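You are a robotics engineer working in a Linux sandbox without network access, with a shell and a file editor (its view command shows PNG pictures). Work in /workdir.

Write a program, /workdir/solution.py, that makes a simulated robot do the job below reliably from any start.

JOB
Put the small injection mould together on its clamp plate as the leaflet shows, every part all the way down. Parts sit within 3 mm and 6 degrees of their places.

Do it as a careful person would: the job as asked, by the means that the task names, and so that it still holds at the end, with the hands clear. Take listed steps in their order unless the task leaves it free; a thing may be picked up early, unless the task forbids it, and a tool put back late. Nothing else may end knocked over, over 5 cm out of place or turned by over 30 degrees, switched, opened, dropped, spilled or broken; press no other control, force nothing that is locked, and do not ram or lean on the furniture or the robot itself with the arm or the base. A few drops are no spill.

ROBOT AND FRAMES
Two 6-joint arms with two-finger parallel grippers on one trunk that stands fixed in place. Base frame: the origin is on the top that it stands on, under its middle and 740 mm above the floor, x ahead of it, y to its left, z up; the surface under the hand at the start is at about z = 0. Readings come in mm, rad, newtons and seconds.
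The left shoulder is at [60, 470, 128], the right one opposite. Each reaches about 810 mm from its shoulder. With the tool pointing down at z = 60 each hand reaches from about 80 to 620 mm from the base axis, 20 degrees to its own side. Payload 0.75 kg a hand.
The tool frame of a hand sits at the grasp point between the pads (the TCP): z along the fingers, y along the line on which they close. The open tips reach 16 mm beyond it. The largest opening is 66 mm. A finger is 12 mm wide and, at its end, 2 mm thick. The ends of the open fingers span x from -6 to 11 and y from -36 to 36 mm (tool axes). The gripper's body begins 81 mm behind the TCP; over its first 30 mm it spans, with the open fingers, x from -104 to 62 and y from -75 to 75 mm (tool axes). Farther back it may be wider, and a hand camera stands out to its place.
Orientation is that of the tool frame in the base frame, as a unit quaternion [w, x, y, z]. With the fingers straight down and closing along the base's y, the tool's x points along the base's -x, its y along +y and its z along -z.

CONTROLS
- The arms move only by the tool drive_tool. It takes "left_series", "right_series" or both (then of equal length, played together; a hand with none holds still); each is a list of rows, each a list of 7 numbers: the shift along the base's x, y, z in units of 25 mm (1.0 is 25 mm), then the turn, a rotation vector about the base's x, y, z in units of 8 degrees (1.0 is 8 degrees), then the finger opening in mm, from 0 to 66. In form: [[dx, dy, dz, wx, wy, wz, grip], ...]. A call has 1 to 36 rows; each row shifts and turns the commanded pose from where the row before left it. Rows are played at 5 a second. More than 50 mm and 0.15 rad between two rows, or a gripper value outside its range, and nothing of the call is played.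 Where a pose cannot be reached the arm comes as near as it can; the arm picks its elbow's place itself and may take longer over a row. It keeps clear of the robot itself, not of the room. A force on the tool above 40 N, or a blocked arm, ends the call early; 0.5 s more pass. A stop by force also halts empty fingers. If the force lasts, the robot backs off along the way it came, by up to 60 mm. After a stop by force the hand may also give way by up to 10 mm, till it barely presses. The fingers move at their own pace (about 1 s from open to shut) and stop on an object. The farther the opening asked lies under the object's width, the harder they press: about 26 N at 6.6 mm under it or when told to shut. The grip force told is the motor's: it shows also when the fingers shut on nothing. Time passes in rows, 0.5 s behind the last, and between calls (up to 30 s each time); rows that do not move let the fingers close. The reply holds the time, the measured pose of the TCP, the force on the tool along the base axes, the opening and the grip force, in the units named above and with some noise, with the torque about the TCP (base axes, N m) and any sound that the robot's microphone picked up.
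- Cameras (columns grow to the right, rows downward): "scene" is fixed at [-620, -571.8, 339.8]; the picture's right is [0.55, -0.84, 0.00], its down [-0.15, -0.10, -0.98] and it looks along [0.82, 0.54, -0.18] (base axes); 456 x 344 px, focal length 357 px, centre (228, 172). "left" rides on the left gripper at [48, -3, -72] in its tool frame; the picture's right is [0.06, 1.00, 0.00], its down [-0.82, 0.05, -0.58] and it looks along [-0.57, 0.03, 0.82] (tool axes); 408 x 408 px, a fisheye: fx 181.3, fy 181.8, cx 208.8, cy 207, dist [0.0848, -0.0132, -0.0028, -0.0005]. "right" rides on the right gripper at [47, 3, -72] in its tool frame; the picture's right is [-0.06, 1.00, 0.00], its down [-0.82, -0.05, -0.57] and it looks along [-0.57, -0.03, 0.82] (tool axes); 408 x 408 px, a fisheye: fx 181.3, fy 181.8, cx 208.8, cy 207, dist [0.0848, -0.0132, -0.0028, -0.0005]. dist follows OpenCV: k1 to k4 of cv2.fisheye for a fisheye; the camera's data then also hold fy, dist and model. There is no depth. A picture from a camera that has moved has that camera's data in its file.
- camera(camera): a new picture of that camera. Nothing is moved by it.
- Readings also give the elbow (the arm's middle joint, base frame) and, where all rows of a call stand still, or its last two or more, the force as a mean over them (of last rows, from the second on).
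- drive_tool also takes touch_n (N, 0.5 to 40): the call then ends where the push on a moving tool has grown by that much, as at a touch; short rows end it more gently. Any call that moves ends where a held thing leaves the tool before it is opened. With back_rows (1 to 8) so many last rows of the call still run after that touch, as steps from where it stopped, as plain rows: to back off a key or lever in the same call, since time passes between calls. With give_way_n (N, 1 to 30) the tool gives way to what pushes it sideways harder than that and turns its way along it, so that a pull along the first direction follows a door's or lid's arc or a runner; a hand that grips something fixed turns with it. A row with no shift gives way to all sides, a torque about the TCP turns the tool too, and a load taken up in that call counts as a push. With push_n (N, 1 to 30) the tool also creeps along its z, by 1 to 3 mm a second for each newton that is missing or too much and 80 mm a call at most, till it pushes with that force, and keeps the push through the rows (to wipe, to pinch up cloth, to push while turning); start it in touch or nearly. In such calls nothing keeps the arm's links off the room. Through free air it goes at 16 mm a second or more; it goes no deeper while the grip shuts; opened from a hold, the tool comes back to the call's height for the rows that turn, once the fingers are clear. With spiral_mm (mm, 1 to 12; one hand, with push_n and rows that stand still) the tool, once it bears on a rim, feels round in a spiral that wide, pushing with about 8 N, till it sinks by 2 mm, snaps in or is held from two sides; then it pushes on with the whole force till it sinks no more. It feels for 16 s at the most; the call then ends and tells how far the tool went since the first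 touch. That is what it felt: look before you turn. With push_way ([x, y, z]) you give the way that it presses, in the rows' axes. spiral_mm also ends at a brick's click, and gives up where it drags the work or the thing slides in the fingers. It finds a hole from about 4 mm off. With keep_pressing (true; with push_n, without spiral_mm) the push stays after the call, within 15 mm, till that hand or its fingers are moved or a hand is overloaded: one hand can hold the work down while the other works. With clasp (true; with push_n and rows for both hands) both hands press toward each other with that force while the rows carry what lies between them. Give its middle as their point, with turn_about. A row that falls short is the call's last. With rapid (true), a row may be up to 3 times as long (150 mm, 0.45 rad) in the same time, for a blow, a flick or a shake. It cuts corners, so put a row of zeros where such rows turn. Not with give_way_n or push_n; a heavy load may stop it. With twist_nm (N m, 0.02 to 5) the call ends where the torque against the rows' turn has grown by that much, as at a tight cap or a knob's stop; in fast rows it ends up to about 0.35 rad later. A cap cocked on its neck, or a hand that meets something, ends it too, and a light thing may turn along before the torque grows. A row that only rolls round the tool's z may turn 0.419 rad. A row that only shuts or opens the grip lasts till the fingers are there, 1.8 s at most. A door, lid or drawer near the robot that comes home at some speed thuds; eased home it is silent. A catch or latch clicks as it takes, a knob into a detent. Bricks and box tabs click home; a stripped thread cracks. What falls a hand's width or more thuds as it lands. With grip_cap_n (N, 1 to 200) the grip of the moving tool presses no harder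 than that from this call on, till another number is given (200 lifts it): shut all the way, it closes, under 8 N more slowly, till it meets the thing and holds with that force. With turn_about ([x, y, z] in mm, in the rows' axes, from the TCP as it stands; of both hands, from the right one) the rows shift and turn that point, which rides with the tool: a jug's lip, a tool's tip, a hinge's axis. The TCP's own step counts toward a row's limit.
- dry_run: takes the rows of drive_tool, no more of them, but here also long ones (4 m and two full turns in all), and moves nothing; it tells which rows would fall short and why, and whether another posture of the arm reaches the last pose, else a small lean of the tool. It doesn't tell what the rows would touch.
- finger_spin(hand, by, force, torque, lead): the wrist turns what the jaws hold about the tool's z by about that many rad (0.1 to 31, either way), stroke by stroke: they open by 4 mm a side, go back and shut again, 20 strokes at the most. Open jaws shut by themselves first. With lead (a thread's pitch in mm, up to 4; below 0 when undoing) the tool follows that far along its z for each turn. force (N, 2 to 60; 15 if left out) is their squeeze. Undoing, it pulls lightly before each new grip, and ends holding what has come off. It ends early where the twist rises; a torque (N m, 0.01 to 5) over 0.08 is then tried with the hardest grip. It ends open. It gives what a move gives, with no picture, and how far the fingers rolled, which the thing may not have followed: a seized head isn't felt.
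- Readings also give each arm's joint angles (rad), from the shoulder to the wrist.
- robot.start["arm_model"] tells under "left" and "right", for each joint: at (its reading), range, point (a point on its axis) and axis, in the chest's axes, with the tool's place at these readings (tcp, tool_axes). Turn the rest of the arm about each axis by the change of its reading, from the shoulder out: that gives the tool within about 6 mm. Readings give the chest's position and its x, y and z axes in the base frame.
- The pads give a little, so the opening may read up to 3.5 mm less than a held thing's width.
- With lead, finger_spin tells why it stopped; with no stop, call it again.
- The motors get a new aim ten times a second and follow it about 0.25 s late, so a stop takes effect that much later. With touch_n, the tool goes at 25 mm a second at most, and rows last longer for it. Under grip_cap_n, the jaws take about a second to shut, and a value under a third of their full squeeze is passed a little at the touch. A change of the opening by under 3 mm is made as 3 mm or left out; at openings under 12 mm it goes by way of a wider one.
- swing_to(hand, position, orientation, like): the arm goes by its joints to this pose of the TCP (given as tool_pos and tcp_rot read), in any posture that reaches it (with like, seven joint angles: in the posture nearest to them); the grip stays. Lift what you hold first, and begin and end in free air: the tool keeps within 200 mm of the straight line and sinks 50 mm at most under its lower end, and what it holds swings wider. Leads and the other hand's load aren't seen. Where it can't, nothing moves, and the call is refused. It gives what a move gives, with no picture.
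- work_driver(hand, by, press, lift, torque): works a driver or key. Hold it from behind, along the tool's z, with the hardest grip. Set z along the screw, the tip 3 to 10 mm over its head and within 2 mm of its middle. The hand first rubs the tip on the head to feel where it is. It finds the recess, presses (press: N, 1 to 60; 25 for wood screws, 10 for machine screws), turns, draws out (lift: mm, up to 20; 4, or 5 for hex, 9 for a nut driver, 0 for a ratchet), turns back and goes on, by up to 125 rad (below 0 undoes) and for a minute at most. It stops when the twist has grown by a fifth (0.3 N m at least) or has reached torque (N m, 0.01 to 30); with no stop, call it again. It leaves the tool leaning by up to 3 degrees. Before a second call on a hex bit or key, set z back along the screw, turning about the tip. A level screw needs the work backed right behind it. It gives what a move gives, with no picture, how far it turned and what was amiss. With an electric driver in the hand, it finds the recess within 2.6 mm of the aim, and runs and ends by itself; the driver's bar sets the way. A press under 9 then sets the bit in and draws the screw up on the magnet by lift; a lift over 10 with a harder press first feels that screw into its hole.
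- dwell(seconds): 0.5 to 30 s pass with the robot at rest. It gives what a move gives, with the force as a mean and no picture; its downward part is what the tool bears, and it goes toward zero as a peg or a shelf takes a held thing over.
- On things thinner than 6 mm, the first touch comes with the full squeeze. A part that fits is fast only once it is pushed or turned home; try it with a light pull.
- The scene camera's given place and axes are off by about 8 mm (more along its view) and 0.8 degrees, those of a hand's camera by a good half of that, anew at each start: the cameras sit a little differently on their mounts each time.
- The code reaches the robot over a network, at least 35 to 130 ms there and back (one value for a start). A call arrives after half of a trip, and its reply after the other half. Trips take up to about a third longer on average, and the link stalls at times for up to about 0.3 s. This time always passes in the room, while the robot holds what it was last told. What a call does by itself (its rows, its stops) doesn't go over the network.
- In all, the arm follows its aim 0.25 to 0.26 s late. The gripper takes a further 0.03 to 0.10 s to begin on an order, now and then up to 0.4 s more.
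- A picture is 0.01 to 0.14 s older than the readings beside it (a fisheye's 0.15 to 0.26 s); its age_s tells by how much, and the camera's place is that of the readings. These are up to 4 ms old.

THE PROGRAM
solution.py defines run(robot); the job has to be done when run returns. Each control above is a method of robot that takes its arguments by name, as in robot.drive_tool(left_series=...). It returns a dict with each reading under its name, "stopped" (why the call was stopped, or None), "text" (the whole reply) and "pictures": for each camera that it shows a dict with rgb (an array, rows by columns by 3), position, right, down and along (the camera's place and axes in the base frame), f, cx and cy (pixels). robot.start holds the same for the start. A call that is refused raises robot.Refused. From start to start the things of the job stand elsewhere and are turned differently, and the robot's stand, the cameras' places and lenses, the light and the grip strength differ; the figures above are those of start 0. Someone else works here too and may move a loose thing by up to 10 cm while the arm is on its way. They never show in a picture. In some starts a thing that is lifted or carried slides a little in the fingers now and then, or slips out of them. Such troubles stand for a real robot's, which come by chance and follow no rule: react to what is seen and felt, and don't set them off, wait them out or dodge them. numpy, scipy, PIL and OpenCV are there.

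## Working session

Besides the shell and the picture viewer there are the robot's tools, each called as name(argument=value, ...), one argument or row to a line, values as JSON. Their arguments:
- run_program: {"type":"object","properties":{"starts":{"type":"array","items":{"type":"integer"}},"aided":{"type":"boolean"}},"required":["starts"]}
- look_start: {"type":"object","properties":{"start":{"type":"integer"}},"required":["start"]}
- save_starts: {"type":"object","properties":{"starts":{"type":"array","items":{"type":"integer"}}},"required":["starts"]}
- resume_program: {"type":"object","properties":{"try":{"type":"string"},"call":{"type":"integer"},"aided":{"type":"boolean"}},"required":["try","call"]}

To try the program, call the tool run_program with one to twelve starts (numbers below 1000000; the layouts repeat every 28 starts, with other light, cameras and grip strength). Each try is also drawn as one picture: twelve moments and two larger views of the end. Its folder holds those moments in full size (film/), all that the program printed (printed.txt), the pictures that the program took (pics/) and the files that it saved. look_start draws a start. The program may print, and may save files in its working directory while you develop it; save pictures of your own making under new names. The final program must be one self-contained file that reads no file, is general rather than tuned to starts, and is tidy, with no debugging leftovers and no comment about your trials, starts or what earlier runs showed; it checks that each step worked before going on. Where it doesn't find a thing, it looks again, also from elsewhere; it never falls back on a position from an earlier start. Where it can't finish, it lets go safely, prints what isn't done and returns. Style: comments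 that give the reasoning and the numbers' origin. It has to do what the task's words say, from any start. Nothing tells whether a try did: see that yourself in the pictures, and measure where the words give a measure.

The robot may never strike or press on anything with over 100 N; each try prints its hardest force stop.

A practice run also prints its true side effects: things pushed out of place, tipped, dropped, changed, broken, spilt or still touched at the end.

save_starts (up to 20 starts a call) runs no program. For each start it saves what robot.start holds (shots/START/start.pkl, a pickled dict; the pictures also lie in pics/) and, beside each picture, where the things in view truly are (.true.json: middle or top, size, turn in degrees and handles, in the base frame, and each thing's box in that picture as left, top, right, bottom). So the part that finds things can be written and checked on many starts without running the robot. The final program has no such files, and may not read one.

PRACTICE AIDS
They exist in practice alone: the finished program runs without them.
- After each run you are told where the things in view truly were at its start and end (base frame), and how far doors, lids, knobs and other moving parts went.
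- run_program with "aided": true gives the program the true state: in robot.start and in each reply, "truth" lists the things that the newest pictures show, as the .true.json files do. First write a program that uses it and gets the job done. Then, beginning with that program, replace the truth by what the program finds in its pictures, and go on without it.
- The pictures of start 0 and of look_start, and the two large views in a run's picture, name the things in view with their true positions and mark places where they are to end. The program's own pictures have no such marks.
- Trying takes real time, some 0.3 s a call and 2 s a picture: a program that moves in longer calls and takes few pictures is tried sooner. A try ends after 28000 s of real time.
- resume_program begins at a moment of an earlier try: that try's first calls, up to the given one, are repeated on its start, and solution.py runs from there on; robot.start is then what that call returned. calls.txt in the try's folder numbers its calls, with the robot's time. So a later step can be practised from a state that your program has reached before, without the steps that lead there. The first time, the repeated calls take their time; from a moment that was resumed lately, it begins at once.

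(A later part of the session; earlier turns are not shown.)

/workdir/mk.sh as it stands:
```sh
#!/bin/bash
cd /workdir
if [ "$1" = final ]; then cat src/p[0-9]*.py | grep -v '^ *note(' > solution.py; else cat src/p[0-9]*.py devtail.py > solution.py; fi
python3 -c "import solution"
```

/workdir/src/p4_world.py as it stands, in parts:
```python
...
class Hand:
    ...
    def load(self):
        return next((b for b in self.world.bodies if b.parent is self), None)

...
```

```bash
cd /workdir && grep -v "candidate\|press" runs/033_start240/notes.txt | cut -c1-190 | head -50
```

```text
  look 222 r capl:0.82/0.7 pabl:0.99/3.3 coin:0.24/0.6
  look 225 r pabl:0.99/1.5 spbu:0.69/1.7 coin:0.22/1.1
cost 86.64 [inf, np.float64(347.8), np.float64(inf), np.float64(1079.6)]
PLAN core insert -20.00 right RELAY pitch 32.00 at [ -0.95 -89.21  -1.22] posture 3 to (array([160., -20.,   0.]), 0) clamp [125.51 115.85]
  look 228 r pabl:0.84/1.1 coin:0.75/1.5
  look 230 r pabl:0.85/1.8 coin:0.77/2.0
pick off [-0.83 -2.11  3.15 -0.09  0.32 -0.18]
  look 239 r coin:0.77/1.0 pabl:0.86/1.2
    held [10.85 -0.22 20.  ] [0.4  0.03 0.16] gap 23.70
  look 248 r capl:0.99/2.0 coin:0.51/0.8
cost 31.50 [np.float64(565.0), np.float64(31.5), np.float64(144.4), np.float64(148.3)]
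PLAN core insert -20.00 right RELAY pitch 32.00 at [167.31 -21.78  -2.31] posture 3 to (array([215.96, 109.69,  12.  ]), 90) clamp [125.34 115.99]
  look 251 r clpl:0.85/1.7 capl:0.96/0.6 lori:0.90/0.9 coin:0.89/1.1
  look 253 r clpl:0.71/3.7 capl:0.97/1.2 coin:0.87/1.5
pick off [-0.82  1.05  0.93 -0.73 -0.29 -0.47]
  look 260 r coin:0.76/2.4 clpl:0.79/1.2 capl:0.93/0.6
    held [-3.49 -0.08 21.47] [-0.14  1.55  0.23] gap 19.80
  look 270 l coin:0.31/0.7
cost 0.03 [np.float64(0.0), np.float64(3.0)]
PLAN core insert -20.00 left  pitch 0.00 at [222.48  99.65   1.13] posture -1 to None clamp [125.43 116.13]
  look 273 l clpl:0.95/0.6 capl:0.88/2.4 coin:0.99/0.8
  look 275 l clpl:0.79/0.6 coin:0.88/1.2
pick off [ 1.8  -0.68  1.57 -0.25 -0.07  0.15]
  look 282 l coin:0.86/0.9 clpl:0.93/0.9 capl:0.91/1.1
    held [ 4.38  0.32 31.51] [-0.85  0.07  0.01] gap 11.60
vantage 0.86 [0.24 0.02]
  look 284 l coin:0.94/0.6 clpl:0.88/1.2
    held [ 4.41  0.37 31.5 ] [-1.06 -0.06  0.01] gap 11.60
  look 286 l coin:0.92/0.6 clpl:0.81/0.7
    held [ 4.4   0.4  31.41] [-1.13 -0.3   0.01] gap 11.60
  look 289 l coin:0.91/0.6 clpl:0.90/0.7
    held [ 4.43  0.36 31.27] [-1.11 -0.5   0.01] gap 11.60
miss 0.12 height 7.79
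engaged True -6.66
lowered False 8.69
  look 309 l clpl:0.92/2.3 coin:0.93/1.1
verify [ 0.    0.13 -0.87 -0.89 -0.08  0.  ] 0.93
```

```bash
cd /workdir && cat ov.py; for r in 028_start200 028_start208 028_start210 028_start212; do echo == $r; python3 - <<E
import pickle
L=pickle.load(open('/workdir/runs/$r/log.pkl','rb'))
k=[i for i,e in enumerate(L) if e[0]=='note' and e[1].startswith('DROP sprue')][-1]
for e in L[k:]:
    if e[0]=='call' and e[1]=='camera':
        t=[(t['centre'],t['tilt']) for t in e[3].get('truth',[]) if 'sprue' in t['name']]
        if t: print(e[4],t,[round(x) for x in list(e[3]['pictures'].values())[0]['position']],end='; ')
print()
E
done 2>&1 | cut -c1-900
```

```text
"""ov.py run n1 n2 ... [-s scale] [-b l,t,r,b] [-n (no overlay)] : overlays of the logged state on the logged pictures"""
from dv import *
import os
a=sys.argv[1:];sc=2;box=(64,20,344,260);nc=3;plain='-n' in a
if plain: a.remove('-n')
for o in ('-s','-b','-c'):
    if o in a:
        i=a.index(o);v=a[i+1];del a[i:i+2]
        if o=='-s': sc=float(v)
        elif o=='-c': nc=int(v)
        else: box=tuple(map(int,v.split(',')))
SH={s.name:s for s in (CLAMP,EJECTOR,SPRING,SPACER,CORE,INSERT,CAVITY,BUSH,RING,BLOCK)}
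ims=[]
for x in a:
    if '_' in x:
        LG=pickle.load(open(f'runs/{x}/log.pkl','rb'));C={e[4]:e for e in LG if e[0]=='call'};S={e[1]:e for e in LG if e[0]=='state'};continue
    n=int(x);_,_,h,cam,mount,gap,bodies,_,npart=S[n];M=SH['clamp plate']=Mould();M.parts+=[(s,np.array([x0,0,z0])) for s,x0,z0,_ in STEPS[:npart-1]]
    pic=Picture(C[n][3]['pictures'][h]);pic.mask_fingers(mount,gap)
    im=(255*(pic.rgb[:,:,::-1]/255)**.75)
    if not plain: im[~pic.free]=im[~pic.free]*.85+(0,0,25)
    im=cv2.resize(im.astype(np.uint8),None,fx=sc,fy=sc,interpolation=cv2.INTER_CUBIC)
    for i,(name,T,lost,seen) in enumerate(bodies):
        if T is None or plain: continue
        f=Fit.__new__(Fit);f.pose=inverse(cam)@T
        oth=[(SH[o[0]],inverse(o[1])@cam,.4) for k,o in enumerate(bodies) if k!=i and o[1] is not None and not o[2]]
        for u in in_view(pic,SH[name],f.pose,oth)[1]: cv2.circle(im,tuple(((u+.5)*sc*16-8).round().astype(int)),11,(0,0,255) if lost else (0,255,0) if seen else (0,255,255),-1,cv2.LINE_AA,4)
    im=im[int(box[1]*sc):int(box[3]*sc),int(box[0]*sc):int(box[2]*sc)].copy()
    cv2.putText(im,x,(5,18),0,.6,(255,255,255),2);ims.append(im)
if os.path.exists('v/a.png'): os.remove('v/a.png')
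mont(ims,min(nc,len(ims)))
== 028_start200
452 [([298.0, 109.0, -722.0], 180)] [293, 236, 238]; 454 [([298.0, 109.0, -722.0], 180)] [229, 271, 275]; 456 [([298.0, 109.0, -722.0], 180)] [171, 163, 260]; 458 [([298.0, 109.0, -722.0], 180)] [127, 271, 328]; 460 [([298.0, 109.0, -722.0], 180)] [88, 214, 260]; 462 [([298.0, 109.0, -722.0], 180)] [152, 74, 332]; 465 [([298.0, 109.0, -722.0], 180)] [156, -81, 329]; 467 [([298.0, 109.0, -722.0], 180)] [175, -174, 260]; 469 [([298.0, 109.0, -722.0], 180)] [95, -223, 258]; 472 [([298.0, 109.0, -722.0], 180)] [36, -45, 143]; 475 [([298.0, 109.0, -722.0], 180)] [233, -285, 280]; 477 [([298.0, 109.0, -722.0], 180)] [135, -282, 330]; 480 [([298.0, 109.0, -722.0], 180)] [34, -46, 140]; 484 [([298.0, 109.0, -722.0], 180)] [293, 238, 237]; 486 [([298.0, 109.0, -722.0], 180)] [230, 272, 279]; 488 [([298.0, 109.0, -722.0], 180)] [171, 164, 261]; 490 [([298.0, 109.0, -722.0], 180)] [128, 272, 328]; 
== 028_start208
434 [([1561.0, 1560.0, -727.0], 90)] [257, 292, 239]; 436 [([1561.0, 1560.0, -727.0], 90)] [227, 279, 278]; 438 [([1561.0, 1560.0, -727.0], 90)] [127, 281, 329]; 440 [([1561.0, 1560.0, -727.0], 90)] [167, 170, 257]; 442 [([1561.0, 1560.0, -727.0], 90)] [89, 220, 259]; 444 [([1561.0, 1560.0, -727.0], 90)] [149, 79, 328]; 447 [([1561.0, 1560.0, -727.0], 90)] [151, -75, 329]; 449 [([1561.0, 1560.0, -727.0], 90)] [176, -166, 260]; 451 [([1561.0, 1560.0, -727.0], 90)] [100, -218, 260]; 453 [([1561.0, 1560.0, -727.0], 90)] [240, -279, 281]; 455 [([1561.0, 1560.0, -727.0], 90)] [139, -278, 332]; 458 [([1561.0, 1560.0, -727.0], 90)] [195, -170, 140]; 462 [([1561.0, 1560.0, -727.0], 90)] [257, 294, 238]; 464 [([1561.0, 1560.0, -727.0], 90)] [227, 279, 278]; 466 [([1561.0, 1560.0, -727.0], 90)] [128, 280, 330]; 468 [([1561.0, 1560.0, -727.0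], 90)] [168, 171, 258]; 470 [([1561.0, 1560.0, -727.0], 9
== 028_start210
441 [([510.0, 452.0, -722.0], 180)] [246, 211, 240]; 443 [([510.0, 452.0, -722.0], 180)] [230, 284, 282]; 445 [([510.0, 452.0, -722.0], 180)] [170, 172, 259]; 447 [([510.0, 452.0, -722.0], 180)] [130, 283, 331]; 449 [([510.0, 452.0, -722.0], 180)] [93, 223, 260]; 451 [([510.0, 452.0, -722.0], 180)] [151, 82, 330]; 455 [([510.0, 452.0, -722.0], 180)] [-98, -209, 196]; 458 [([510.0, 452.0, -722.0], 180)] [150, -75, 325]; 460 [([510.0, 452.0, -722.0], 180)] [174, -167, 260]; 462 [([510.0, 452.0, -722.0], 180)] [95, -215, 258]; 465 [([510.0, 452.0, -722.0], 180)] [75, -198, 137]; 468 [([510.0, 452.0, -722.0], 180)] [237, -278, 280]; 470 [([510.0, 452.0, -722.0], 180)] [135, -275, 330]; 473 [([510.0, 452.0, -722.0], 180)] [91, -202, 138]; 477 [([510.0, 452.0, -722.0], 180)] [246, 210, 241]; 479 [([510.0, 452.0, -722.0], 180)] [229, 285, 283]; 481 [([510.0, 452.0, -722.0], 180)] [170, 172, 259
== 028_start212
494 [([-35.0, -155.0, 18.0], 180)] [62, -213, 238]; 497 [([-35.0, -155.0, 18.0], 180)] [45, -162, 121]; 500 [([-35.0, -155.0, 18.0], 180)] [-25, -160, 233]; 502 [([-35.0, -155.0, 18.0], 180)] [-26, -160, 142]; 508 [([-35.0, -155.0, 153.0], 180)] [-26, -158, 231]; 516 [([136.0, -59.0, 13.0], 90)] [126, -63, 238]; 518 [([136.0, -59.0, 13.0], 90)] [155, -83, 330]; 521 [([136.0, -59.0, 13.0], 90)] [133, -139, 122]; 524 [([136.0, -59.0, 13.0], 90)] [66, -62, 211]; 527 [([136.0, -59.0, 13.0], 90)] [134, -135, 122]; 530 [([136.0, -59.0, 13.0], 90)] [78, -53, 218]; 532 [([136.0, -59.0, 13.0], 90)] [74, -64, 125]; 536 [([136.0, -59.0, 13.0], 90)] [135, -64, 238]; 538 [([136.0, -59.0, 13.0], 90)] [156, -85, 330]; 541 [([136.0, -59.0, 13.0], 90)] [125, -134, 124]; 544 [([136.0, -59.0, 13.0], 90)] [65, -61, 213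]; 546 [([136.0, -59.0, 13.0], 90)] [132, -63, 240]; 548 [([136.0, -59.0, 13.0], 90)] [156
```

```bash
cd /workdir && grep -B8 -A8 "FAILED the seat" runs/032_start232/notes.txt | cut -c1-200; for r in 032_start233 032_start234 032_start236 031_start222; do echo == $r; grep -B4 -A1 "FAILED the spacer" runs/$r/notes.txt | cut -c1-200; done
```

```text
verify [-0.04 -0.1   1.06 -0.07 -0.   -0.21] 0.93
cost 1.27 [np.float64(7.8), np.float64(1.3), np.float64(7.0), np.float64(1.3)]
PLAN return spring 38.00 right  pitch 8.00 at [  -1.33 -165.93   15.88] posture -1 to None clamp [143.89  49.4 ]
  look 43 r pabl:0.99/1.1 lori:0.88/1.1 spbu:0.92/1.0 coin:0.66/0.9 coin:0.71/0.9 resp:0.70/3.4 resp:0.71/2.1
  look 45 r pabl:0.98/1.8 lori:0.85/1.5 spbu:0.88/1.1 coin:0.71/0.7 resp:0.80/2.2 resp:0.62/1.7
pick off [-1.2   1.87  0.38 -0.19  0.27 -0.29]
  look 51 r resp:0.86/4.4 pabl:0.99/1.5 lori:0.88/2.6 spbu:0.99/0.9 coin:0.67/1.2 coin:0.69/1.4 resp:0.81/0.9
    held [ 3.47 -0.26 33.63] [ 0.52 -5.03 -0.09] gap 13.80
FAILED the seat is out of reach
cost 1.32 [np.float64(8.2), np.float64(1.3), inf, np.float64(1.3)]
PLAN return spring 38.00 right  pitch 8.00 at [ 100.18 -255.65    0.  ] posture -1 to None clamp [144.07  49.94]
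  look 59 r pabl:0.88/0.8 lori:0.89/1.4 spbu:0.54/0.8 coin:0.73/0.5 coin:0.69/1.3 resp:0.58/2.8
  look 61 r lori:0.76/1.4 coin:0.87/0.7 resp:0.68/1.5
pick off [-0.93 -0.94 -0.01  0.27  0.09  0.74]
  look 67 r resp:0.69/1.8 pabl:0.85/1.1 lori:0.91/1.2 spbu:0.66/0.9
    held [ 5.99 -0.25 32.91] [ 0.52  0.92 -0.08] gap 13.70
vantage 0.89 [-0.14 -0.53]
== 032_start233
cost 0.68 [np.float64(6.1), np.float64(459.4), np.float64(0.7), np.float64(68.5)]
PLAN spacer block 62.00 left  pitch 0.00 at [ -0.86 209.81  -0.03] posture -1 to None clamp [164.18 -43.33]
  look 97 l spbl:0.99/1.1 spbl:0.99/1.2
  look 99 l spbl:0.99/1.3 spbl?:0.00/1.2
FAILED the spacer block is not where it was
cost 6.07 [np.float64(6.1), np.float64(443.2)]
== 032_start234
cost 1.45 [np.float64(1.4), np.float64(6.0)]
PLAN spacer block -62.00 left  pitch 8.00 at [ 47.01 148.17   0.01] posture -1 to None clamp [157.31  -6.93]
  look 133 l clpl:0.88/0.6 copl:0.81/2.7 spbl:0.97/1.3
  look 135 l spbl:0.81/1.4
FAILED the spacer block is not where it was
cost 1.65 [np.float64(1.7), np.float64(13.1)]
== 032_start236
cost 0.27 [inf, np.float64(0.3), inf, np.float64(1.1)]
PLAN spacer block 62.00 right  pitch 0.00 at [ 213.01 -222.47   -0.01] posture -1 to None clamp [153.59 -20.12]
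  look 112 r clpl:0.97/1.4 copl:0.78/0.6 spbl:0.99/1.8 spbl:0.84/0.7
  look 114 r spbl?:0.13/1.6 spbl:0.98/0.7
FAILED the spacer block is not where it was
cost 1.11 [inf, np.float64(1.1)]
== 031_start222
cost 0.40 [np.float64(71.4), np.float64(0.4), inf, np.float64(1.1)]
PLAN spacer block 62.00 right  pitch 8.00 at [ 140.75 -148.91    0.03] posture -1 to None clamp [129.58 -11.82]
  look 107 r clpl:0.94/0.8 copl:0.94/2.1 spbl:0.99/0.9 spbl:0.73/0.5
  look 109 r copl:0.92/1.7 spbl:0.94/0.6 spbl:0.83/1.0
FAILED the spacer block is not where it was
cost 0.46 [inf, np.float64(0.5), inf, np.float64(1.1)]
PLAN spacer block 62.00 right  pitch 8.00 at [ 144.79 -209.41   -0.01] posture -1 to None clamp [129.76 -11.8 ]
  look 112 r copl:0.90/1.3 spbl:0.95/0.6 spbl:0.75/1.8
FAILED the spacer block is not where it was
cost 0.52 [inf, np.float64(0.5), inf, np.float64(1.1)]
```

```bash
cd /workdir && grep -B7 -A14 "FAILED the locating ring has slid" runs/032_start236/notes.txt | cut -c1-200; grep -B3 -A1 "48 N" runs/032_start229/notes.txt | cut -c1-160
```

```text
  look 344 l lori:0.89/0.7 pabl:0.96/0.6
    held [ 3.55  0.02 19.66] [ 0.32 -0.76  0.  ] gap 49.60
vantage 0.68 [-0.11 -0.22]
  look 346 l lori?:0.35/3.0 clpl:0.93/2.7
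    held [ 3.55  0.02 19.65] [ 0.32 -0.77  0.  ] gap 49.50
  look 348 l lori:0.76/1.6 clpl:0.96/1.5
    held [ 3.73 -0.03 24.  ] [0.6  0.59 0.  ] gap 49.50
FAILED the locating ring has slid to the fingertips
ODD 350 stopped in row 6 (left hand): the held thing left the tool; the commanded pose is now the measured one ['stopped in row 6 (left hand): the held thing left the tool; the commanded pose is now t
    candidate -1 [156.87  17.02 102.  ] 0.00 0.84 0.91 0.6601075 130 1.00 2.38
  look 354 l clpl:0.81/2.1 lori:0.11/0.2
    candidate -1 [155.47  17.88 105.8 ] -0.03 0.83 0.90 0.6524982 140 0.89 2.56
    candidate -1 [157.04  11.68 102.  ] 0.00 0.84 0.91 0.6522415 140 0.89 4.27
  look 357 l clpl:0.70/1.2 lori:0.15/0.2
cost 0.06 [np.float64(0.1), np.float64(0.9)]
PLAN locating ring 0.00 left  pitch 0.00 at [155.5   16.31 108.2 ] posture -1 to None clamp [154.81 -17.14]
  look 359 l clpl:0.78/1.8 lori:0.85/1.4
  look 361 l clpl:0.83/1.5 lori:0.76/0.7
pick off [ 0.26 -0.4   1.7  -0.55 -0.09 -0.26]
  look 369 l lori:0.77/0.6 clpl:0.85/0.9
    held [ 3.46  0.06 20.59] [ 0.33 -0.47 -0.  ] gap 49.50
vantage 0.72 [0.07 0.43]
   press 6 6 8.78
   press 12 6 9.61
   press 12 6 9.87
ODD 207 stopped in row 6 (right hand): the force on the tool passed its limit at 48 N (the readings are from after the stop); the commanded pose is now the meas
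   press 19 4 9.76
```

```bash
cd /workdir && ./mk.sh && rm -f runs/031_*/log.pkl
```

```text
(no output)
```

run_program(
  starts=[225,226,227,228,1016,1023,1024,1025,1027,1029,1032,1033],
)

```text
start 225: the program ran to its end; ended at 670 s after 353 calls; force stops 1, the hardest at 40 N; side effects: none; picture: runs/034_start225/film.png
truly, at the start (base frame, mm): mould clamp plate middle [145.0, -30.0, 54.0], turned 77.0 degrees; spacer block middle [141.0, -172.0, 22.0], turned 81.0 degrees; spacer block middle [227.0, -286.0, 22.0], turned 72.0 degrees; ejector pin plate middle [119.0, -292.0, 39.0], turned 121.0 degrees; return spring middle [201.0, 151.0, 31.0], turned 77.0 degrees; return spring middle [210.0, 188.0, 31.0], turned 77.0 degrees; core plate middle [6.0, -202.0, 10.0], turned 102.0 degrees; core insert middle [43.0, 74.0, 12.0], turned 107.0 degrees; core insert middle [139.0, 215.0, 12.0], turned 74.0 degrees; cavity plate middle [30.0, 269.0, 11.0], turned 70.0 degrees; sprue bush middle [219.0, 229.0, 30.0], turned 77.0 degrees; locating ring middle [127.0, 283.0, 6.0], turned 86.0 degrees; parts block middle [211.0, 192.0, 13.0], turned 77.0 degrees
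truly, at the end (base frame, mm): mould clamp plate middle [145.0, -30.0, 54.0], turned 77.0 degrees; spacer block middle [159.0, 31.0, 38.0], turned 77.0 degrees; spacer block middle [131.0, -90.0, 38.0], turned 77.0 degrees; ejector pin plate middle [145.0, -30.0, 55.0], turned 78.0 degrees; return spring middle [154.0, 7.0, 45.0], turned 69.0 degrees; core plate middle [145.0, -30.0, 70.0], turned 77.0 degrees; core insert middle [67.0, -50.0, 9.0], turned -76.0 degrees; core insert middle [150.0, -10.0, 82.0], turned 85.0 degrees; cavity plate middle [30.0, 269.0, 11.0], turned 70.0 degrees; sprue bush middle [220.0, 229.0, 30.0], turned 79.0 degrees; locating ring middle [127.0, 283.0, 6.0], turned 86.0 degrees; parts block middle [213.0, 192.0, 13.0], turned 79.0 degrees
Not done: core insert, cavity plate, sprue bush, locating ring (the core insert is not where it was).

start 226: the program ran to its end; ended at 766 s after 352 calls; force stops 1, the hardest at 40 N; side effects: none; picture: runs/034_start226/film.png
truly, at the start (base frame, mm): mould clamp plate middle [133.0, -3.0, 54.0], turned 96.0 degrees; spacer block middle [238.0, -124.0, 22.0], turned 87.0 degrees; spacer block middle [249.0, -206.0, 22.0], turned 69.0 degrees; ejector pin plate middle [145.0, -273.0, 39.0], turned 74.0 degrees; return spring middle [264.0, 166.0, 31.0], turned 105.0 degrees; return spring middle [254.0, 203.0, 31.0], turned 105.0 degrees; core plate middle [16.0, -162.0, 10.0], turned 100.0 degrees; core insert middle [76.0, 130.0, 12.0], turned 79.0 degrees; core insert middle [165.0, 197.0, 12.0], turned 84.0 degrees; cavity plate middle [32.0, 252.0, 11.0], turned 106.0 degrees; sprue bush middle [242.0, 243.0, 30.0], turned 105.0 degrees; locating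 ring middle [169.0, 314.0, 6.0], turned 97.0 degrees; parts block middle [252.0, 207.0, 13.0], turned 105.0 degrees
truly, at the end (base frame, mm): mould clamp plate middle [133.0, 2.0, 54.0], turned 96.0 degrees; spacer block middle [127.0, 64.0, 38.0], turned 95.0 degrees; spacer block middle [140.0, -60.0, 38.0], turned 96.0 degrees; ejector pin plate middle [133.0, 2.0, 55.0], turned 96.0 degrees; return spring middle [136.0, -36.0, 45.0], turned 118.0 degrees; core plate middle [133.0, 2.0, 70.0], turned 96.0 degrees; cavity plate middle [133.0, 2.0, 91.0], turned 96.0 degrees; sprue bush middle [133.0, 2.0, 98.0], turned 108.0 degrees; locating ring middle [133.0, 2.0, 108.0], turned 87.0 degrees; parts block middle [253.0, 207.0, 13.0], turned 106.0 degrees

start 227: the program ran to its end; ended at 869 s after 393 calls; force stops 1, the hardest at 40 N; side effects: none; picture: runs/034_start227/film.png
truly, at the start (base frame, mm): mould clamp plate middle [135.0, -5.0, 54.0], turned -78.0 degrees; spacer block middle [3.0, 128.0, 22.0], turned -98.0 degrees; spacer block middle [39.0, 251.0, 22.0], turned -56.0 degrees; ejector pin plate middle [148.0, 224.0, 39.0], turned -115.0 degrees; return spring middle [48.0, -207.0, 31.0], turned -99.0 degrees; return spring middle [42.0, -245.0, 31.0], turned -99.0 degrees; core plate middle [265.0, 140.0, 10.0], turned -108.0 degrees; core insert middle [157.0, -140.0, 12.0], turned -68.0 degrees; core insert middle [104.0, -147.0, 12.0], turned -60.0 degrees; cavity plate middle [261.0, -240.0, 11.0], turned -111.0 degrees; sprue bush middle [36.0, -286.0, 30.0], turned -99.0 degrees; locating ring middle [152.0, -314.0, 6.0], turned -87.0 degrees; mould leaflet middle [456.0, 64.0, 133.0],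 turned -85.0 degrees; parts block middle [42.0, -249.0, 13.0], turned -99.0 degrees
truly, at the end (base frame, mm): mould clamp plate middle [135.0, -7.0, 54.0], turned -77.0 degrees; spacer block middle [148.0, -68.0, 38.0], turned -77.0 degrees; spacer block middle [122.0, 53.0, 38.0], turned -77.0 degrees; ejector pin plate middle [135.0, -7.0, 55.0], turned -77.0 degrees; core plate middle [135.0, -7.0, 70.0], turned -77.0 degrees; cavity plate middle [135.0, -7.0, 91.0], turned -78.0 degrees; sprue bush middle [135.0, -7.0, 98.0], turned -107.0 degrees; locating ring middle [135.0, -7.0, 108.0], turned -89.0 degrees; parts block middle [42.0, -249.0, 13.0], turned -99.0 degrees

start 228: the program ran to its end; ended at 759 s after 342 calls; force stops 0; side effects: none; picture: runs/034_start228/film.png
truly, at the start (base frame, mm): mould clamp plate middle [170.0, 7.0, 54.0], turned 52.0 degrees; spacer block middle [312.0, -38.0, 22.0], turned 89.0 degrees; spacer block middle [254.0, -190.0, 22.0], turned 104.0 degrees; ejector pin plate middle [165.0, -246.0, 39.0], turned 72.0 degrees; return spring middle [287.0, 159.0, 31.0], turned 81.0 degrees; return spring middle [293.0, 197.0, 31.0], turned 81.0 degrees; core plate middle [31.0, -223.0, 10.0], turned 82.0 degrees; core insert middle [142.0, 139.0, 12.0], turned 83.0 degrees; core insert middle [211.0, 140.0, 12.0], turned 95.0 degrees; cavity plate middle [45.0, 286.0, 11.0], turned 115.0 degrees; sprue bush middle [299.0, 238.0, 30.0], turned 81.0 degrees; locating ring middle [213.0, 376.0, 6.0], turned 100.0 degrees; parts block middle [294.0, 201.0, 13.0], turned 81.0 degrees
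truly, at the end (base frame, mm): mould clamp plate middle [168.0, 13.0, 54.0], turned 53.0 degrees; spacer block middle [130.0, -36.0, 38.0], turned 53.0 degrees; spacer block middle [206.0, 63.0, 38.0], turned 53.0 degrees; ejector pin plate middle [167.0, 13.0, 55.0], turned 53.0 degrees; core plate middle [168.0, 13.0, 70.0], turned 53.0 degrees; cavity plate middle [168.0, 13.0, 91.0], turned 53.0 degrees; sprue bush middle [168.0, 13.0, 98.0], turned 83.0 degrees; locating ring middle [167.0, 13.0, 108.0], turned 94.0 degrees; parts block middle [293.0, 200.0, 13.0], turned 81.0 degrees

start 1016: the program ran to its end; ended at 806 s after 353 calls; force stops 1, the hardest at 40 N; side effects: none; picture: runs/034_start1016/film.png
truly, at the start (base frame, mm): mould clamp plate middle [141.0, 49.0, 54.0], turned -117.0 degrees; spacer block middle [-15.0, 154.0, 22.0], turned -119.0 degrees; spacer block middle [61.0, 195.0, 22.0], turned -118.0 degrees; ejector pin plate middle [77.0, 287.0, 39.0], turned -114.0 degrees; return spring middle [-9.0, -129.0, 31.0], turned -79.0 degrees; return spring middle [-2.0, -166.0, 31.0], turned -79.0 degrees; core plate middle [213.0, 324.0, 10.0], turned -80.0 degrees; core insert middle [142.0, -89.0, 12.0], turned -104.0 degrees; core insert middle [98.0, -171.0, 12.0], turned -63.0 degrees; cavity plate middle [279.0, -190.0, 11.0], turned -92.0 degrees; sprue bush middle [6.0, -207.0, 30.0], turned -79.0 degrees; locating ring middle [159.0, -226.0, 6.0], turned -98.0 degrees; sensor cover middle [559.0, 561.0, 25.0], turned -89.0 degrees; brass bush middle [554.0, -448.0, 15.0], turned 0.0 degrees; brass bush middle [554.0, -411.0, 15.0], turned 0.0 degrees; mould leaflet middle [469.0, 95.0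, 133.0], turned -95.0 degrees
truly, at the end (base frame, mm): mould clamp plate middle [141.0, 47.0, 54.0], turned -117.0 degrees; spacer block middle [113.0, -9.0, 38.0], turned -117.0 degrees; spacer block middle [168.0, 102.0, 38.0], turned -116.0 degrees; ejector pin plate middle [140.0, 47.0, 55.0], turned -117.0 degrees; core plate middle [140.0, 46.0, 70.0], turned -117.0 degrees; core insert middle [149.0, 64.0, 82.0], turned -103.0 degrees; core insert middle [132.0, 28.0, 82.0], turned -79.0 degrees; cavity plate middle [140.0, 46.0, 91.0], turned -117.0 degrees; sprue bush middle [140.0, 46.0, 98.0], turned -87.0 degrees; locating ring middle [140.0, 46.0, 108.0], turned -95.0 degrees

start 1023: the program ran to its end; ended at 816 s after 364 calls; force stops 0; side effects: none; picture: runs/034_start1023/film.png
truly, at the start (base frame, mm): mould clamp plate middle [117.0, 41.0, 54.0], turned -100.0 degrees; spacer block middle [-19.0, 146.0, 22.0], turned -120.0 degrees; spacer block middle [-36.0, 302.0, 22.0], turned -69.0 degrees; ejector pin plate middle [91.0, 264.0, 39.0], turned -81.0 degrees; return spring middle [-37.0, -140.0, 31.0], turned -108.0 degrees; return spring middle [-49.0, -176.0, 31.0], turned -108.0 degrees; core plate middle [199.0, 248.0, 10.0], turned -97.0 degrees; core insert middle [49.0, -112.0, 12.0], turned -108.0 degrees; core insert middle [120.0, -112.0, 12.0], turned -67.0 degrees; cavity plate middle [188.0, -247.0, 11.0], turned -78.0 degrees; sprue bush middle [-62.0, -216.0, 30.0], turned -108.0 degrees; locating ring middle [-6.0, -302.0, 6.0], turned -118.0 degrees; brass bush middle [504.0, -461.0, 15.0], turned 0.0 degrees; brass bush middle [504.0, -498.0, 15.0], turned 0.0 degrees; brass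 bush middle [504.0, -541.0, 15.0], turned 0.0 degrees; sensor cover middle [509.0, 511.0, 25.0], turned -89.0 degrees
truly, at the end (base frame, mm): mould clamp plate middle [115.0, 33.0, 54.0], turned -100.0 degrees; spacer block middle [126.0, 94.0, 38.0], turned -100.0 degrees; spacer block middle [104.0, -28.0, 38.0], turned -100.0 degrees; ejector pin plate middle [115.0, 33.0, 55.0], turned -100.0 degrees; core plate middle [115.0, 32.0, 70.0], turned -100.0 degrees; core insert middle [111.0, 12.0, 82.0], turned -62.0 degrees; cavity plate middle [115.0, 32.0, 91.0], turned -100.0 degrees; sprue bush middle [115.0, 32.0, 98.0], turned -110.0 degrees; locating ring middle [115.0, 32.0, 108.0], turned -114.0 degrees; brass bush middle [504.0, -461.0, 15.0], turned 0.0 degrees; brass bush middle [504.0, -498.0, 15.0], turned 0.0 degrees; brass bush middle [556.0, -462.0, 15.0], turned 0.0 degrees; parts bin middle [580.0, -500.0, 60.0], turned -89.0 degrees; parts bin middle [580.0, 540.0, 60.0], turned -89.0 degrees

start 1024: the program ran to its end; ended at 763 s after 349 calls; force stops 1, the hardest at 40 N; side effects: none; picture: runs/034_start1024/film.png
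truly, at the start (base frame, mm): mould clamp plate middle [128.0, 112.0, 54.0], turned -87.0 degrees; spacer block middle [3.0, 174.0, 22.0], turned -79.0 degrees; spacer block middle [42.0, 309.0, 22.0], turned -78.0 degrees; ejector pin plate middle [119.0, 291.0, 39.0], turned -95.0 degrees; return spring middle [57.0, -128.0, 31.0], turned -95.0 degrees; return spring middle [53.0, -166.0, 31.0], turned -95.0 degrees; core plate middle [204.0, 326.0, 10.0], turned -90.0 degrees; core insert middle [118.0, -32.0, 12.0], turned -96.0 degrees; core insert middle [0.0, -97.0, 12.0], turned -93.0 degrees; cavity plate middle [217.0, -91.0, 11.0], turned -129.0 degrees; sprue bush middle [50.0, -208.0, 30.0], turned -95.0 degrees; locating ring middle [127.0, -248.0, 6.0], turned -71.0 degrees; mould leaflet middle [460.0, 155.0, 133.0], turned -95.0 degrees; brass bush middle [606.0, -412.0, 15.0], turned 0.0 degrees; parts bin middle [630.0, -450.0, 60.0], turned -89.0 degrees
truly, at the end (base frame, mm): mould clamp plate middle [127.0, 113.0, 54.0], turned -87.0 degrees; spacer block middle [124.0, 175.0, 38.0], turned -88.0 degrees; spacer block middle [130.0, 52.0, 38.0], turned -88.0 degrees; ejector pin plate middle [127.0, 113.0, 55.0], turned 93.0 degrees; core plate middle [126.0, 113.0, 70.0], turned -87.0 degrees; core insert middle [126.0, 133.0, 82.0], turned -111.0 degrees; cavity plate middle [127.0, 114.0, 91.0], turned -87.0 degrees; sprue bush middle [127.0, 113.0, 98.0], turned -106.0 degrees; locating ring middle [127.0, 114.0, 108.0], turned -67.0 degrees; mould leaflet middle [460.0, 155.0, 133.0], turned -95.0 degrees

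start 1025: the program ran to its end; ended at 737 s after 347 calls; force stops 2, the hardest at 40 N; side effects: none; picture: runs/034_start1025/film.png
truly, at the start (base frame, mm): mould clamp plate middle [163.0, 16.0, 54.0], turned -95.0 degrees; spacer block middle [21.0, 121.0, 22.0], turned -127.0 degrees; spacer block middle [11.0, 259.0, 22.0], turned -63.0 degrees; ejector pin plate middle [105.0, 217.0, 39.0], turned -107.0 degrees; return spring middle [36.0, -154.0, 31.0], turned -93.0 degrees; return spring middle [34.0, -192.0, 31.0], turned -93.0 degrees; core plate middle [226.0, 211.0, 10.0], turned -71.0 degrees; core insert middle [132.0, -163.0, 12.0], turned -90.0 degrees; core insert middle [243.0, -90.0, 12.0], turned -126.0 degrees; cavity plate middle [218.0, -264.0, 11.0], turned -85.0 degrees; sprue bush middle [32.0, -234.0, 30.0], turned -93.0 degrees; locating ring middle [137.0, -321.0, 6.0], turned -84.0 degrees; mould leaflet middle [430.0, 117.0, 133.0], turned -93.0 degrees; parts block middle [34.0, -196.0, 13.0], turned -93.0 degrees
truly, at the end (base frame, mm): mould clamp plate middle [161.0, 10.0, 54.0], turned -95.0 degrees; spacer block middle [155.0, -52.0, 38.0], turned -95.0 degrees; spacer block middle [166.0, 72.0, 38.0], turned -95.0 degrees; ejector pin plate middle [161.0, 10.0, 55.0], turned -95.0 degrees; core plate middle [160.0, 10.0, 70.0], turned -95.0 degrees; core insert middle [158.0, -10.0, 82.0], turned -73.0 degrees; core insert middle [162.0, 30.0, 82.0], turned -132.0 degrees; cavity plate middle [161.0, 10.0, 91.0], turned -95.0 degrees; sprue bush middle [161.0, 9.0, 98.0], turned -99.0 degrees; locating ring middle [161.0, 9.0, 108.0], turned -89.0 degrees; mould leaflet middle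 [430.0, 117.0, 133.0], turned -93.0 degrees; parts block middle [34.0, -196.0, 13.0], turned -92.0 degrees

start 1027: the program ran to its end; ended at 976 s after 424 calls; force stops 2, the hardest at 40 N; side effects: none; picture: runs/034_start1027/film.png
truly, at the start (base frame, mm): mould clamp plate middle [131.0, 63.0, 54.0], turned -110.0 degrees; spacer block middle [79.0, 211.0, 22.0], turned -60.0 degrees; spacer block middle [-23.0, 250.0, 22.0], turned -88.0 degrees; ejector pin plate middle [153.0, 307.0, 39.0], turned -64.0 degrees; return spring middle [37.0, -154.0, 31.0], turned -115.0 degrees; return spring middle [21.0, -189.0, 31.0], turned -115.0 degrees; core plate middle [259.0, 268.0, 10.0], turned -83.0 degrees; core insert middle [235.0, -13.0, 12.0], turned -110.0 degrees; core insert middle [172.0, -187.0, 12.0], turned -68.0 degrees; cavity plate middle [261.0, -212.0, 11.0], turned -85.0 degrees; sprue bush middle [4.0, -227.0, 30.0], turned -115.0 degrees; locating ring middle [164.0, -250.0, 6.0], turned -109.0 degrees; mould leaflet middle [471.0, 114.0, 133.0], turned -103.0 degrees; brass bush middle [554.0, -491.0, 15.0], turned 0.0 degrees; brass bush middle [554.0, -448.0, 15.0], turned 0.0 degrees; brass bush middle [554.0, -411.0, 15.0], turned 0.0 degrees
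truly, at the end (base frame, mm): mould clamp plate middle [131.0, 65.0, 54.0], turned -109.0 degrees; spacer block middle [152.0, 123.0, 38.0], turned -109.0 degrees; spacer block middle [110.0, 6.0, 38.0], turned -109.0 degrees; ejector pin plate middle [131.0, 65.0, 55.0], turned -109.0 degrees; core plate middle [131.0, 65.0, 70.0], turned -109.0 degrees; core insert middle [137.0, 84.0, 82.0], turned -102.0 degrees; core insert middle [124.0, 46.0, 82.0], turned 2.0 degrees; cavity plate middle [131.0, 65.0, 91.0], turned -110.0 degrees; sprue bush middle [131.0, 65.0, 98.0], turned -121.0 degrees; locating ring middle [131.0, 65.0, 108.0], turned -99.0 degrees; brass bush middle [606.0, -412.0, 15.0], turned 0.0 degrees

start 1029: the program ran to its end; ended at 777 s after 362 calls; force stops 3, the hardest at 40 N; side effects: none; picture: runs/034_start1029/film.png
truly, at the start (base frame, mm): mould clamp plate middle [115.0, 51.0, 54.0], turned -85.0 degrees; spacer block middle [-71.0, 177.0, 22.0], turned -103.0 degrees; spacer block middle [-37.0, 227.0, 22.0], turned -91.0 degrees; ejector pin plate middle [44.0, 253.0, 39.0], turned -81.0 degrees; return spring middle [-6.0, -92.0, 31.0], turned -115.0 degrees; return spring middle [-22.0, -127.0, 31.0], turned -115.0 degrees; core plate middle [201.0, 283.0, 10.0], turned -81.0 degrees; core insert middle [66.0, -101.0, 12.0], turned -96.0 degrees; core insert middle [59.0, -164.0, 12.0], turned -101.0 degrees; cavity plate middle [155.0, -146.0, 11.0], turned -71.0 degrees; sprue bush middle [-40.0, -165.0, 30.0], turned -115.0 degrees; locating ring middle [41.0, -317.0, 6.0], turned -82.0 degrees; brass bush middle [504.0, -461.0, 15.0], turned 0.0 degrees; brass bush middle [504.0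, -498.0, 15.0], turned 0.0 degrees; mould leaflet middle [380.0, 116.0, 133.0], turned -85.0 degrees; brass bush middle [504.0, -541.0, 15.0], turned 0.0 degrees
truly, at the end (base frame, mm): mould clamp plate middle [115.0, 52.0, 54.0], turned -85.0 degrees; spacer block middle [120.0, -10.0, 38.0], turned -85.0 degrees; spacer block middle [109.0, 114.0, 38.0], turned -85.0 degrees; ejector pin plate middle [114.0, 51.0, 55.0], turned -85.0 degrees; core plate middle [114.0, 51.0, 70.0], turned -85.0 degrees; core insert middle [112.0, 71.0, 82.0], turned -109.0 degrees; cavity plate middle [115.0, 51.0, 91.0], turned -85.0 degrees; sprue bush middle [115.0, 51.0, 99.0], turned -114.0 degrees; locating ring middle [115.0, 51.0, 108.0], turned -76.0 degrees; brass bush middle [504.0, -461.0, 15.0], turned 0.0 degrees; brass bush middle [504.0, -498.0, 15.0], turned 0.0 degrees; brass bush middle [556.0, -462.0, 15.0], turned 0.0 degrees; parts bin middle [580.0, -500.0, 60.0], turned -89.0 degrees; parts bin middle [580.0, 540.0, 60.0], turned -89.0 degrees; mould leaflet middle [380.0, 116.0, 133.0], turned -85.0 degrees

start 1032: the program ran to its end; ended at 803 s after 357 calls; force stops 2, the hardest at 43 N; side effects: none; picture: runs/034_start1032/film.png
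truly, at the start (base frame, mm): mould clamp plate middle [160.0, -102.0, 54.0], turned 64.0 degrees; spacer block middle [250.0, -246.0, 22.0], turned 106.0 degrees; spacer block middle [259.0, -323.0, 22.0], turned 104.0 degrees; ejector pin plate middle [130.0, -290.0, 39.0], turned 81.0 degrees; return spring middle [313.0, 74.0, 31.0], turned 123.0 degrees; return spring middle [292.0, 106.0, 31.0], turned 123.0 degrees; core plate middle [23.0, -252.0, 10.0], turned 84.0 degrees; core insert middle [279.0, 14.0, 12.0], turned 100.0 degrees; core insert middle [124.0, 158.0, 12.0], turned 95.0 degrees; cavity plate middle [38.0, 185.0, 11.0], turned 78.0 degrees; sprue bush middle [269.0, 141.0, 30.0], turned 123.0 degrees; locating ring middle [249.0, 276.0, 6.0], turned 65.0 degrees
truly, at the end (base frame, mm): mould clamp plate middle [159.0, -103.0, 54.0], turned 64.0 degrees; spacer block middle [186.0, -48.0, 38.0], turned 64.0 degrees; spacer block middle [131.0, -159.0, 38.0], turned 64.0 degrees; ejector pin plate middle [158.0, -103.0, 55.0], turned 64.0 degrees; core plate middle [158.0, -104.0, 70.0], turned 64.0 degrees; cavity plate middle [159.0, -104.0, 91.0], turned 64.0 degrees; sprue bush middle [159.0, -103.0, 98.0], turned 102.0 degrees; locating ring middle [159.0, -104.0, 108.0], turned 52.0 degrees

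start 1033: the program ran to its end; ended at 963 s after 424 calls; force stops 2, the hardest at 40 N; side effects: none; picture: runs/034_start1033/film.png
truly, at the start (base frame, mm): mould clamp plate middle [101.0, -29.0, 54.0], turned 90.0 degrees; spacer block middle [239.0, -63.0, 22.0], turned 79.0 degrees; spacer block middle [206.0, -135.0, 22.0], turned 129.0 degrees; ejector pin plate middle [117.0, -192.0, 39.0], turned 93.0 degrees; return spring middle [239.0, 70.0, 31.0], turned 69.0 degrees; return spring middle [253.0, 106.0, 31.0], turned 69.0 degrees; core plate middle [3.0, -281.0, 10.0], turned 81.0 degrees; core insert middle [174.0, 123.0, 12.0], turned 76.0 degrees; core insert middle [98.0, 202.0, 12.0], turned 62.0 degrees; cavity plate middle [3.0, 178.0, 11.0], turned 66.0 degrees; sprue bush middle [268.0, 145.0, 30.0], turned 69.0 degrees; locating ring middle [129.0, 328.0, 6.0], turned 64.0 degrees
truly, at the end (base frame, mm): mould clamp plate middle [100.0, -26.0, 54.0], turned 90.0 degrees; spacer block middle [100.0, 35.0, 38.0], turned -90.0 degrees; spacer block middle [100.0, -88.0, 38.0], turned 90.0 degrees; ejector pin plate middle [100.0, -26.0, 55.0], turned -90.0 degrees; core plate middle [100.0, -26.0, 70.0], turned 90.0 degrees; cavity plate middle [100.0, -26.0, 91.0], turned 90.0 degrees; sprue bush middle [100.0, -26.0, 98.0], turned 77.0 degrees; locating ring middle [100.0, -25.0, 108.0], turned 64.0 degrees
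```

```bash
cd /workdir && python3 dr.py 034 | cut -c1-170 | grep -v "passed its limit at 4\|4 looks"; awk '/PLAN core insert -20/{f=1} f' runs/034_start225/notes.txt | head -60 | cut -c1-210
```

```text
== runs/034_start1016
50    FAILED the seat is out of reach
== runs/034_start1023
191    FAILED the core insert is not where it was
195    FAILED the core insert is not where it was
== runs/034_start1024
== runs/034_start1025
== runs/034_start1027
228    ODD 228 stopped in row 9 (right hand): the held thing left the tool; the commanded pose is now the measured one ['stopped in row 9 (right hand): the h
244 [5 looks] core insert -20 right pitch 16 at [137 -87 -2] posture 3 to (([220., -20., 0.]), 0)  c73
263 [1 looks] core insert -20 left pitch 32 at [220 -17 -1] posture 3 to (([191, -46, 12. ]), 90)  c43
== runs/034_start1029
== runs/034_start1032
== runs/034_start1033
115    ODD 115 stopped in row 8 (right hand): the held thing left the tool; the commanded pose is now the measured one ['stopped in row 8 (right hand): the h
123 [2 looks] spacer block 62 right pitch 32 at [212 -83 -0] posture 1 to (([ 132, -211, 22. ]), 90)  c17
141    FAILED something is in the way of the spacer block
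152 [1 looks] spacer block 62 right pitch 32 at [ 146 -218 -0] posture 1 to (([ 108 , -258, 22. ]), 90)  c10
== runs/034_start225
236    FAILED the core insert is not all the way down
250    FAILED the fingers missed the core insert
261    FAILED the fingers missed the core insert
272    FAILED the fingers missed the core insert
283    FAILED the fingers missed the core insert
294    FAILED the fingers missed the core insert
305    FAILED the fingers missed the core insert
316    FAILED the fingers missed the core insert
327    FAILED the fingers missed the core insert
337    FAILED the fingers missed the core insert
348    FAILED the fingers missed the core insert
352    FAILED the core insert is not where it was
== runs/034_start226
== runs/034_start227
223    ODD 223 stopped in row 7 (right hand): the held thing left the tool; the commanded pose is now the measured one ['stopped in row 7 (right hand): the h
231 [2 looks] core insert -20 right pitch 16 at [ 124 -117 0] posture 3 to (([ 60., -140., 0.]), 0)  c58
253 [1 looks] core insert -20 right pitch 32 at [ 61 -136 -1] posture 3 to (([ 51, -113, 12. ]), 90)  c23
== runs/034_start228
PLAN core insert -20.00 left  pitch 8.00 at [47.31 74.74 -0.04] posture -1 to None clamp [148.   -29.21]
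  look 202 l clpl:0.92/1.3 pabl:0.85/2.3 coin:0.99/1.7
  look 204 l clpl:0.77/1.3 coin:0.86/0.4
pick off [-1.27  0.23  1.53 -0.3  -0.17 -0.23]
  look 211 l coin:0.76/2.8 clpl:0.91/0.8 capl:0.90/2.0 pabl:0.55/1.5
    held [-1.82  0.09 31.51] [-0.25 -2.45 -0.03] gap 11.50
vantage 0.86 [-0.1  -0.09]
  look 213 l coin:0.63/1.5 clpl:0.98/0.4
    held [-2.16  0.14 31.98] [-0.11 -2.39 -0.01] gap 11.50
  look 215 l coin:0.61/1.1 clpl:0.98/0.7
    held [-2.38  0.17 32.33] [-0.11 -2.28 -0.01] gap 11.50
  look 217 l coin:0.63/0.7 clpl:0.97/0.6
    held [-2.53  0.23 32.46] [-0.07 -2.29 -0.01] gap 11.50
miss 0.24 height 8.70
engaged True -4.37
   press 5 3 1.43
engaged False -5.76
lowered False 17.89
   press 6 6 1.16
   press 6 6 2.14
   press 6 6 2.25
   press 12 6 13.54
   press 12 6 14.79
   press 12 6 14.80
   press 19 4 14.77
ODD 231 stopped in row 6 (left hand): the force on the tool passed its limit at 40 N (the readings are from after the stop); the commanded pose is now the measured one ['stopped in row 6 (left hand): the force 
   press 27 0 14.71
pressed 7.24
FAILED the core insert is not all the way down
cost 0.33 [np.float64(0.3), np.float64(0.0)]
PLAN core insert -20.00 left  pitch 8.00 at [143.81 -48.72  77.15] posture -1 to None clamp [148.32 -29.18]
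  look 238 l clpl:0.90/1.0 coin:0.50/2.1
  look 240 l clpl:0.94/1.2 coin:0.56/0.9
pick off [ -3.55 -10.02  14.11  -2.13   0.47   0.11]
FAILED the fingers missed the core insert
cost 0.34 [np.float64(0.3), np.float64(0.0)]
PLAN core insert -20.00 left  pitch 8.00 at [143.2  -47.22  74.3 ] posture -1 to None clamp [148.33 -29.09]
  look 254 l clpl:0.92/1.3 coin:0.59/0.8
  look 256 l clpl:0.93/1.3 coin:0.60/0.9
pick off [ 0.7   0.12 -6.18  0.74  0.42  0.23]
FAILED the fingers missed the core insert
cost 0.34 [np.float64(0.3), np.float64(0.0)]
PLAN core insert -20.00 left  pitch 8.00 at [142.95 -46.8   73.99] posture -1 to None clamp [148.13 -28.82]
  look 265 l clpl:0.80/0.7 coin:0.59/0.6
  look 267 l clpl:0.95/0.9 coin:0.60/0.8
pick off [-1.5   1.3  -6.47  0.59  0.8   0.13]
FAILED the fingers missed the core insert
cost 0.34 [np.float64(0.3), np.float64(0.0)]
PLAN core insert -20.00 left  pitch 8.00 at [142.93 -46.67  73.96] posture -1 to None clamp [148.11 -28.73]
  look 276 l clpl:0.80/1.0 coin:0.55/0.8
  look 278 l clpl:0.92/0.9 coin:0.61/0.6
pick off [-0.75  0.03 -4.99  0.29  0.23 -0.14]
FAILED the fingers missed the core insert
cost 0.34 [np.float64(0.3), np.float64(0.0)]
PLAN core insert -20.00 left  pitch 8.00 at [142.87 -46.55  73.86] posture -1 to None clamp [148.06 -28.58]
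  look 287 l clpl:0.93/0.8 coin:0.51/0.7
  look 289 l clpl:0.93/1.5 coin:0.60/0.5
pick off [-1.62 -0.01 -7.15  0.27  0.62  0.12]
FAILED the fingers missed the core insert
cost 0.34 [np.float64(0.3), np.float64(0.0)]
```

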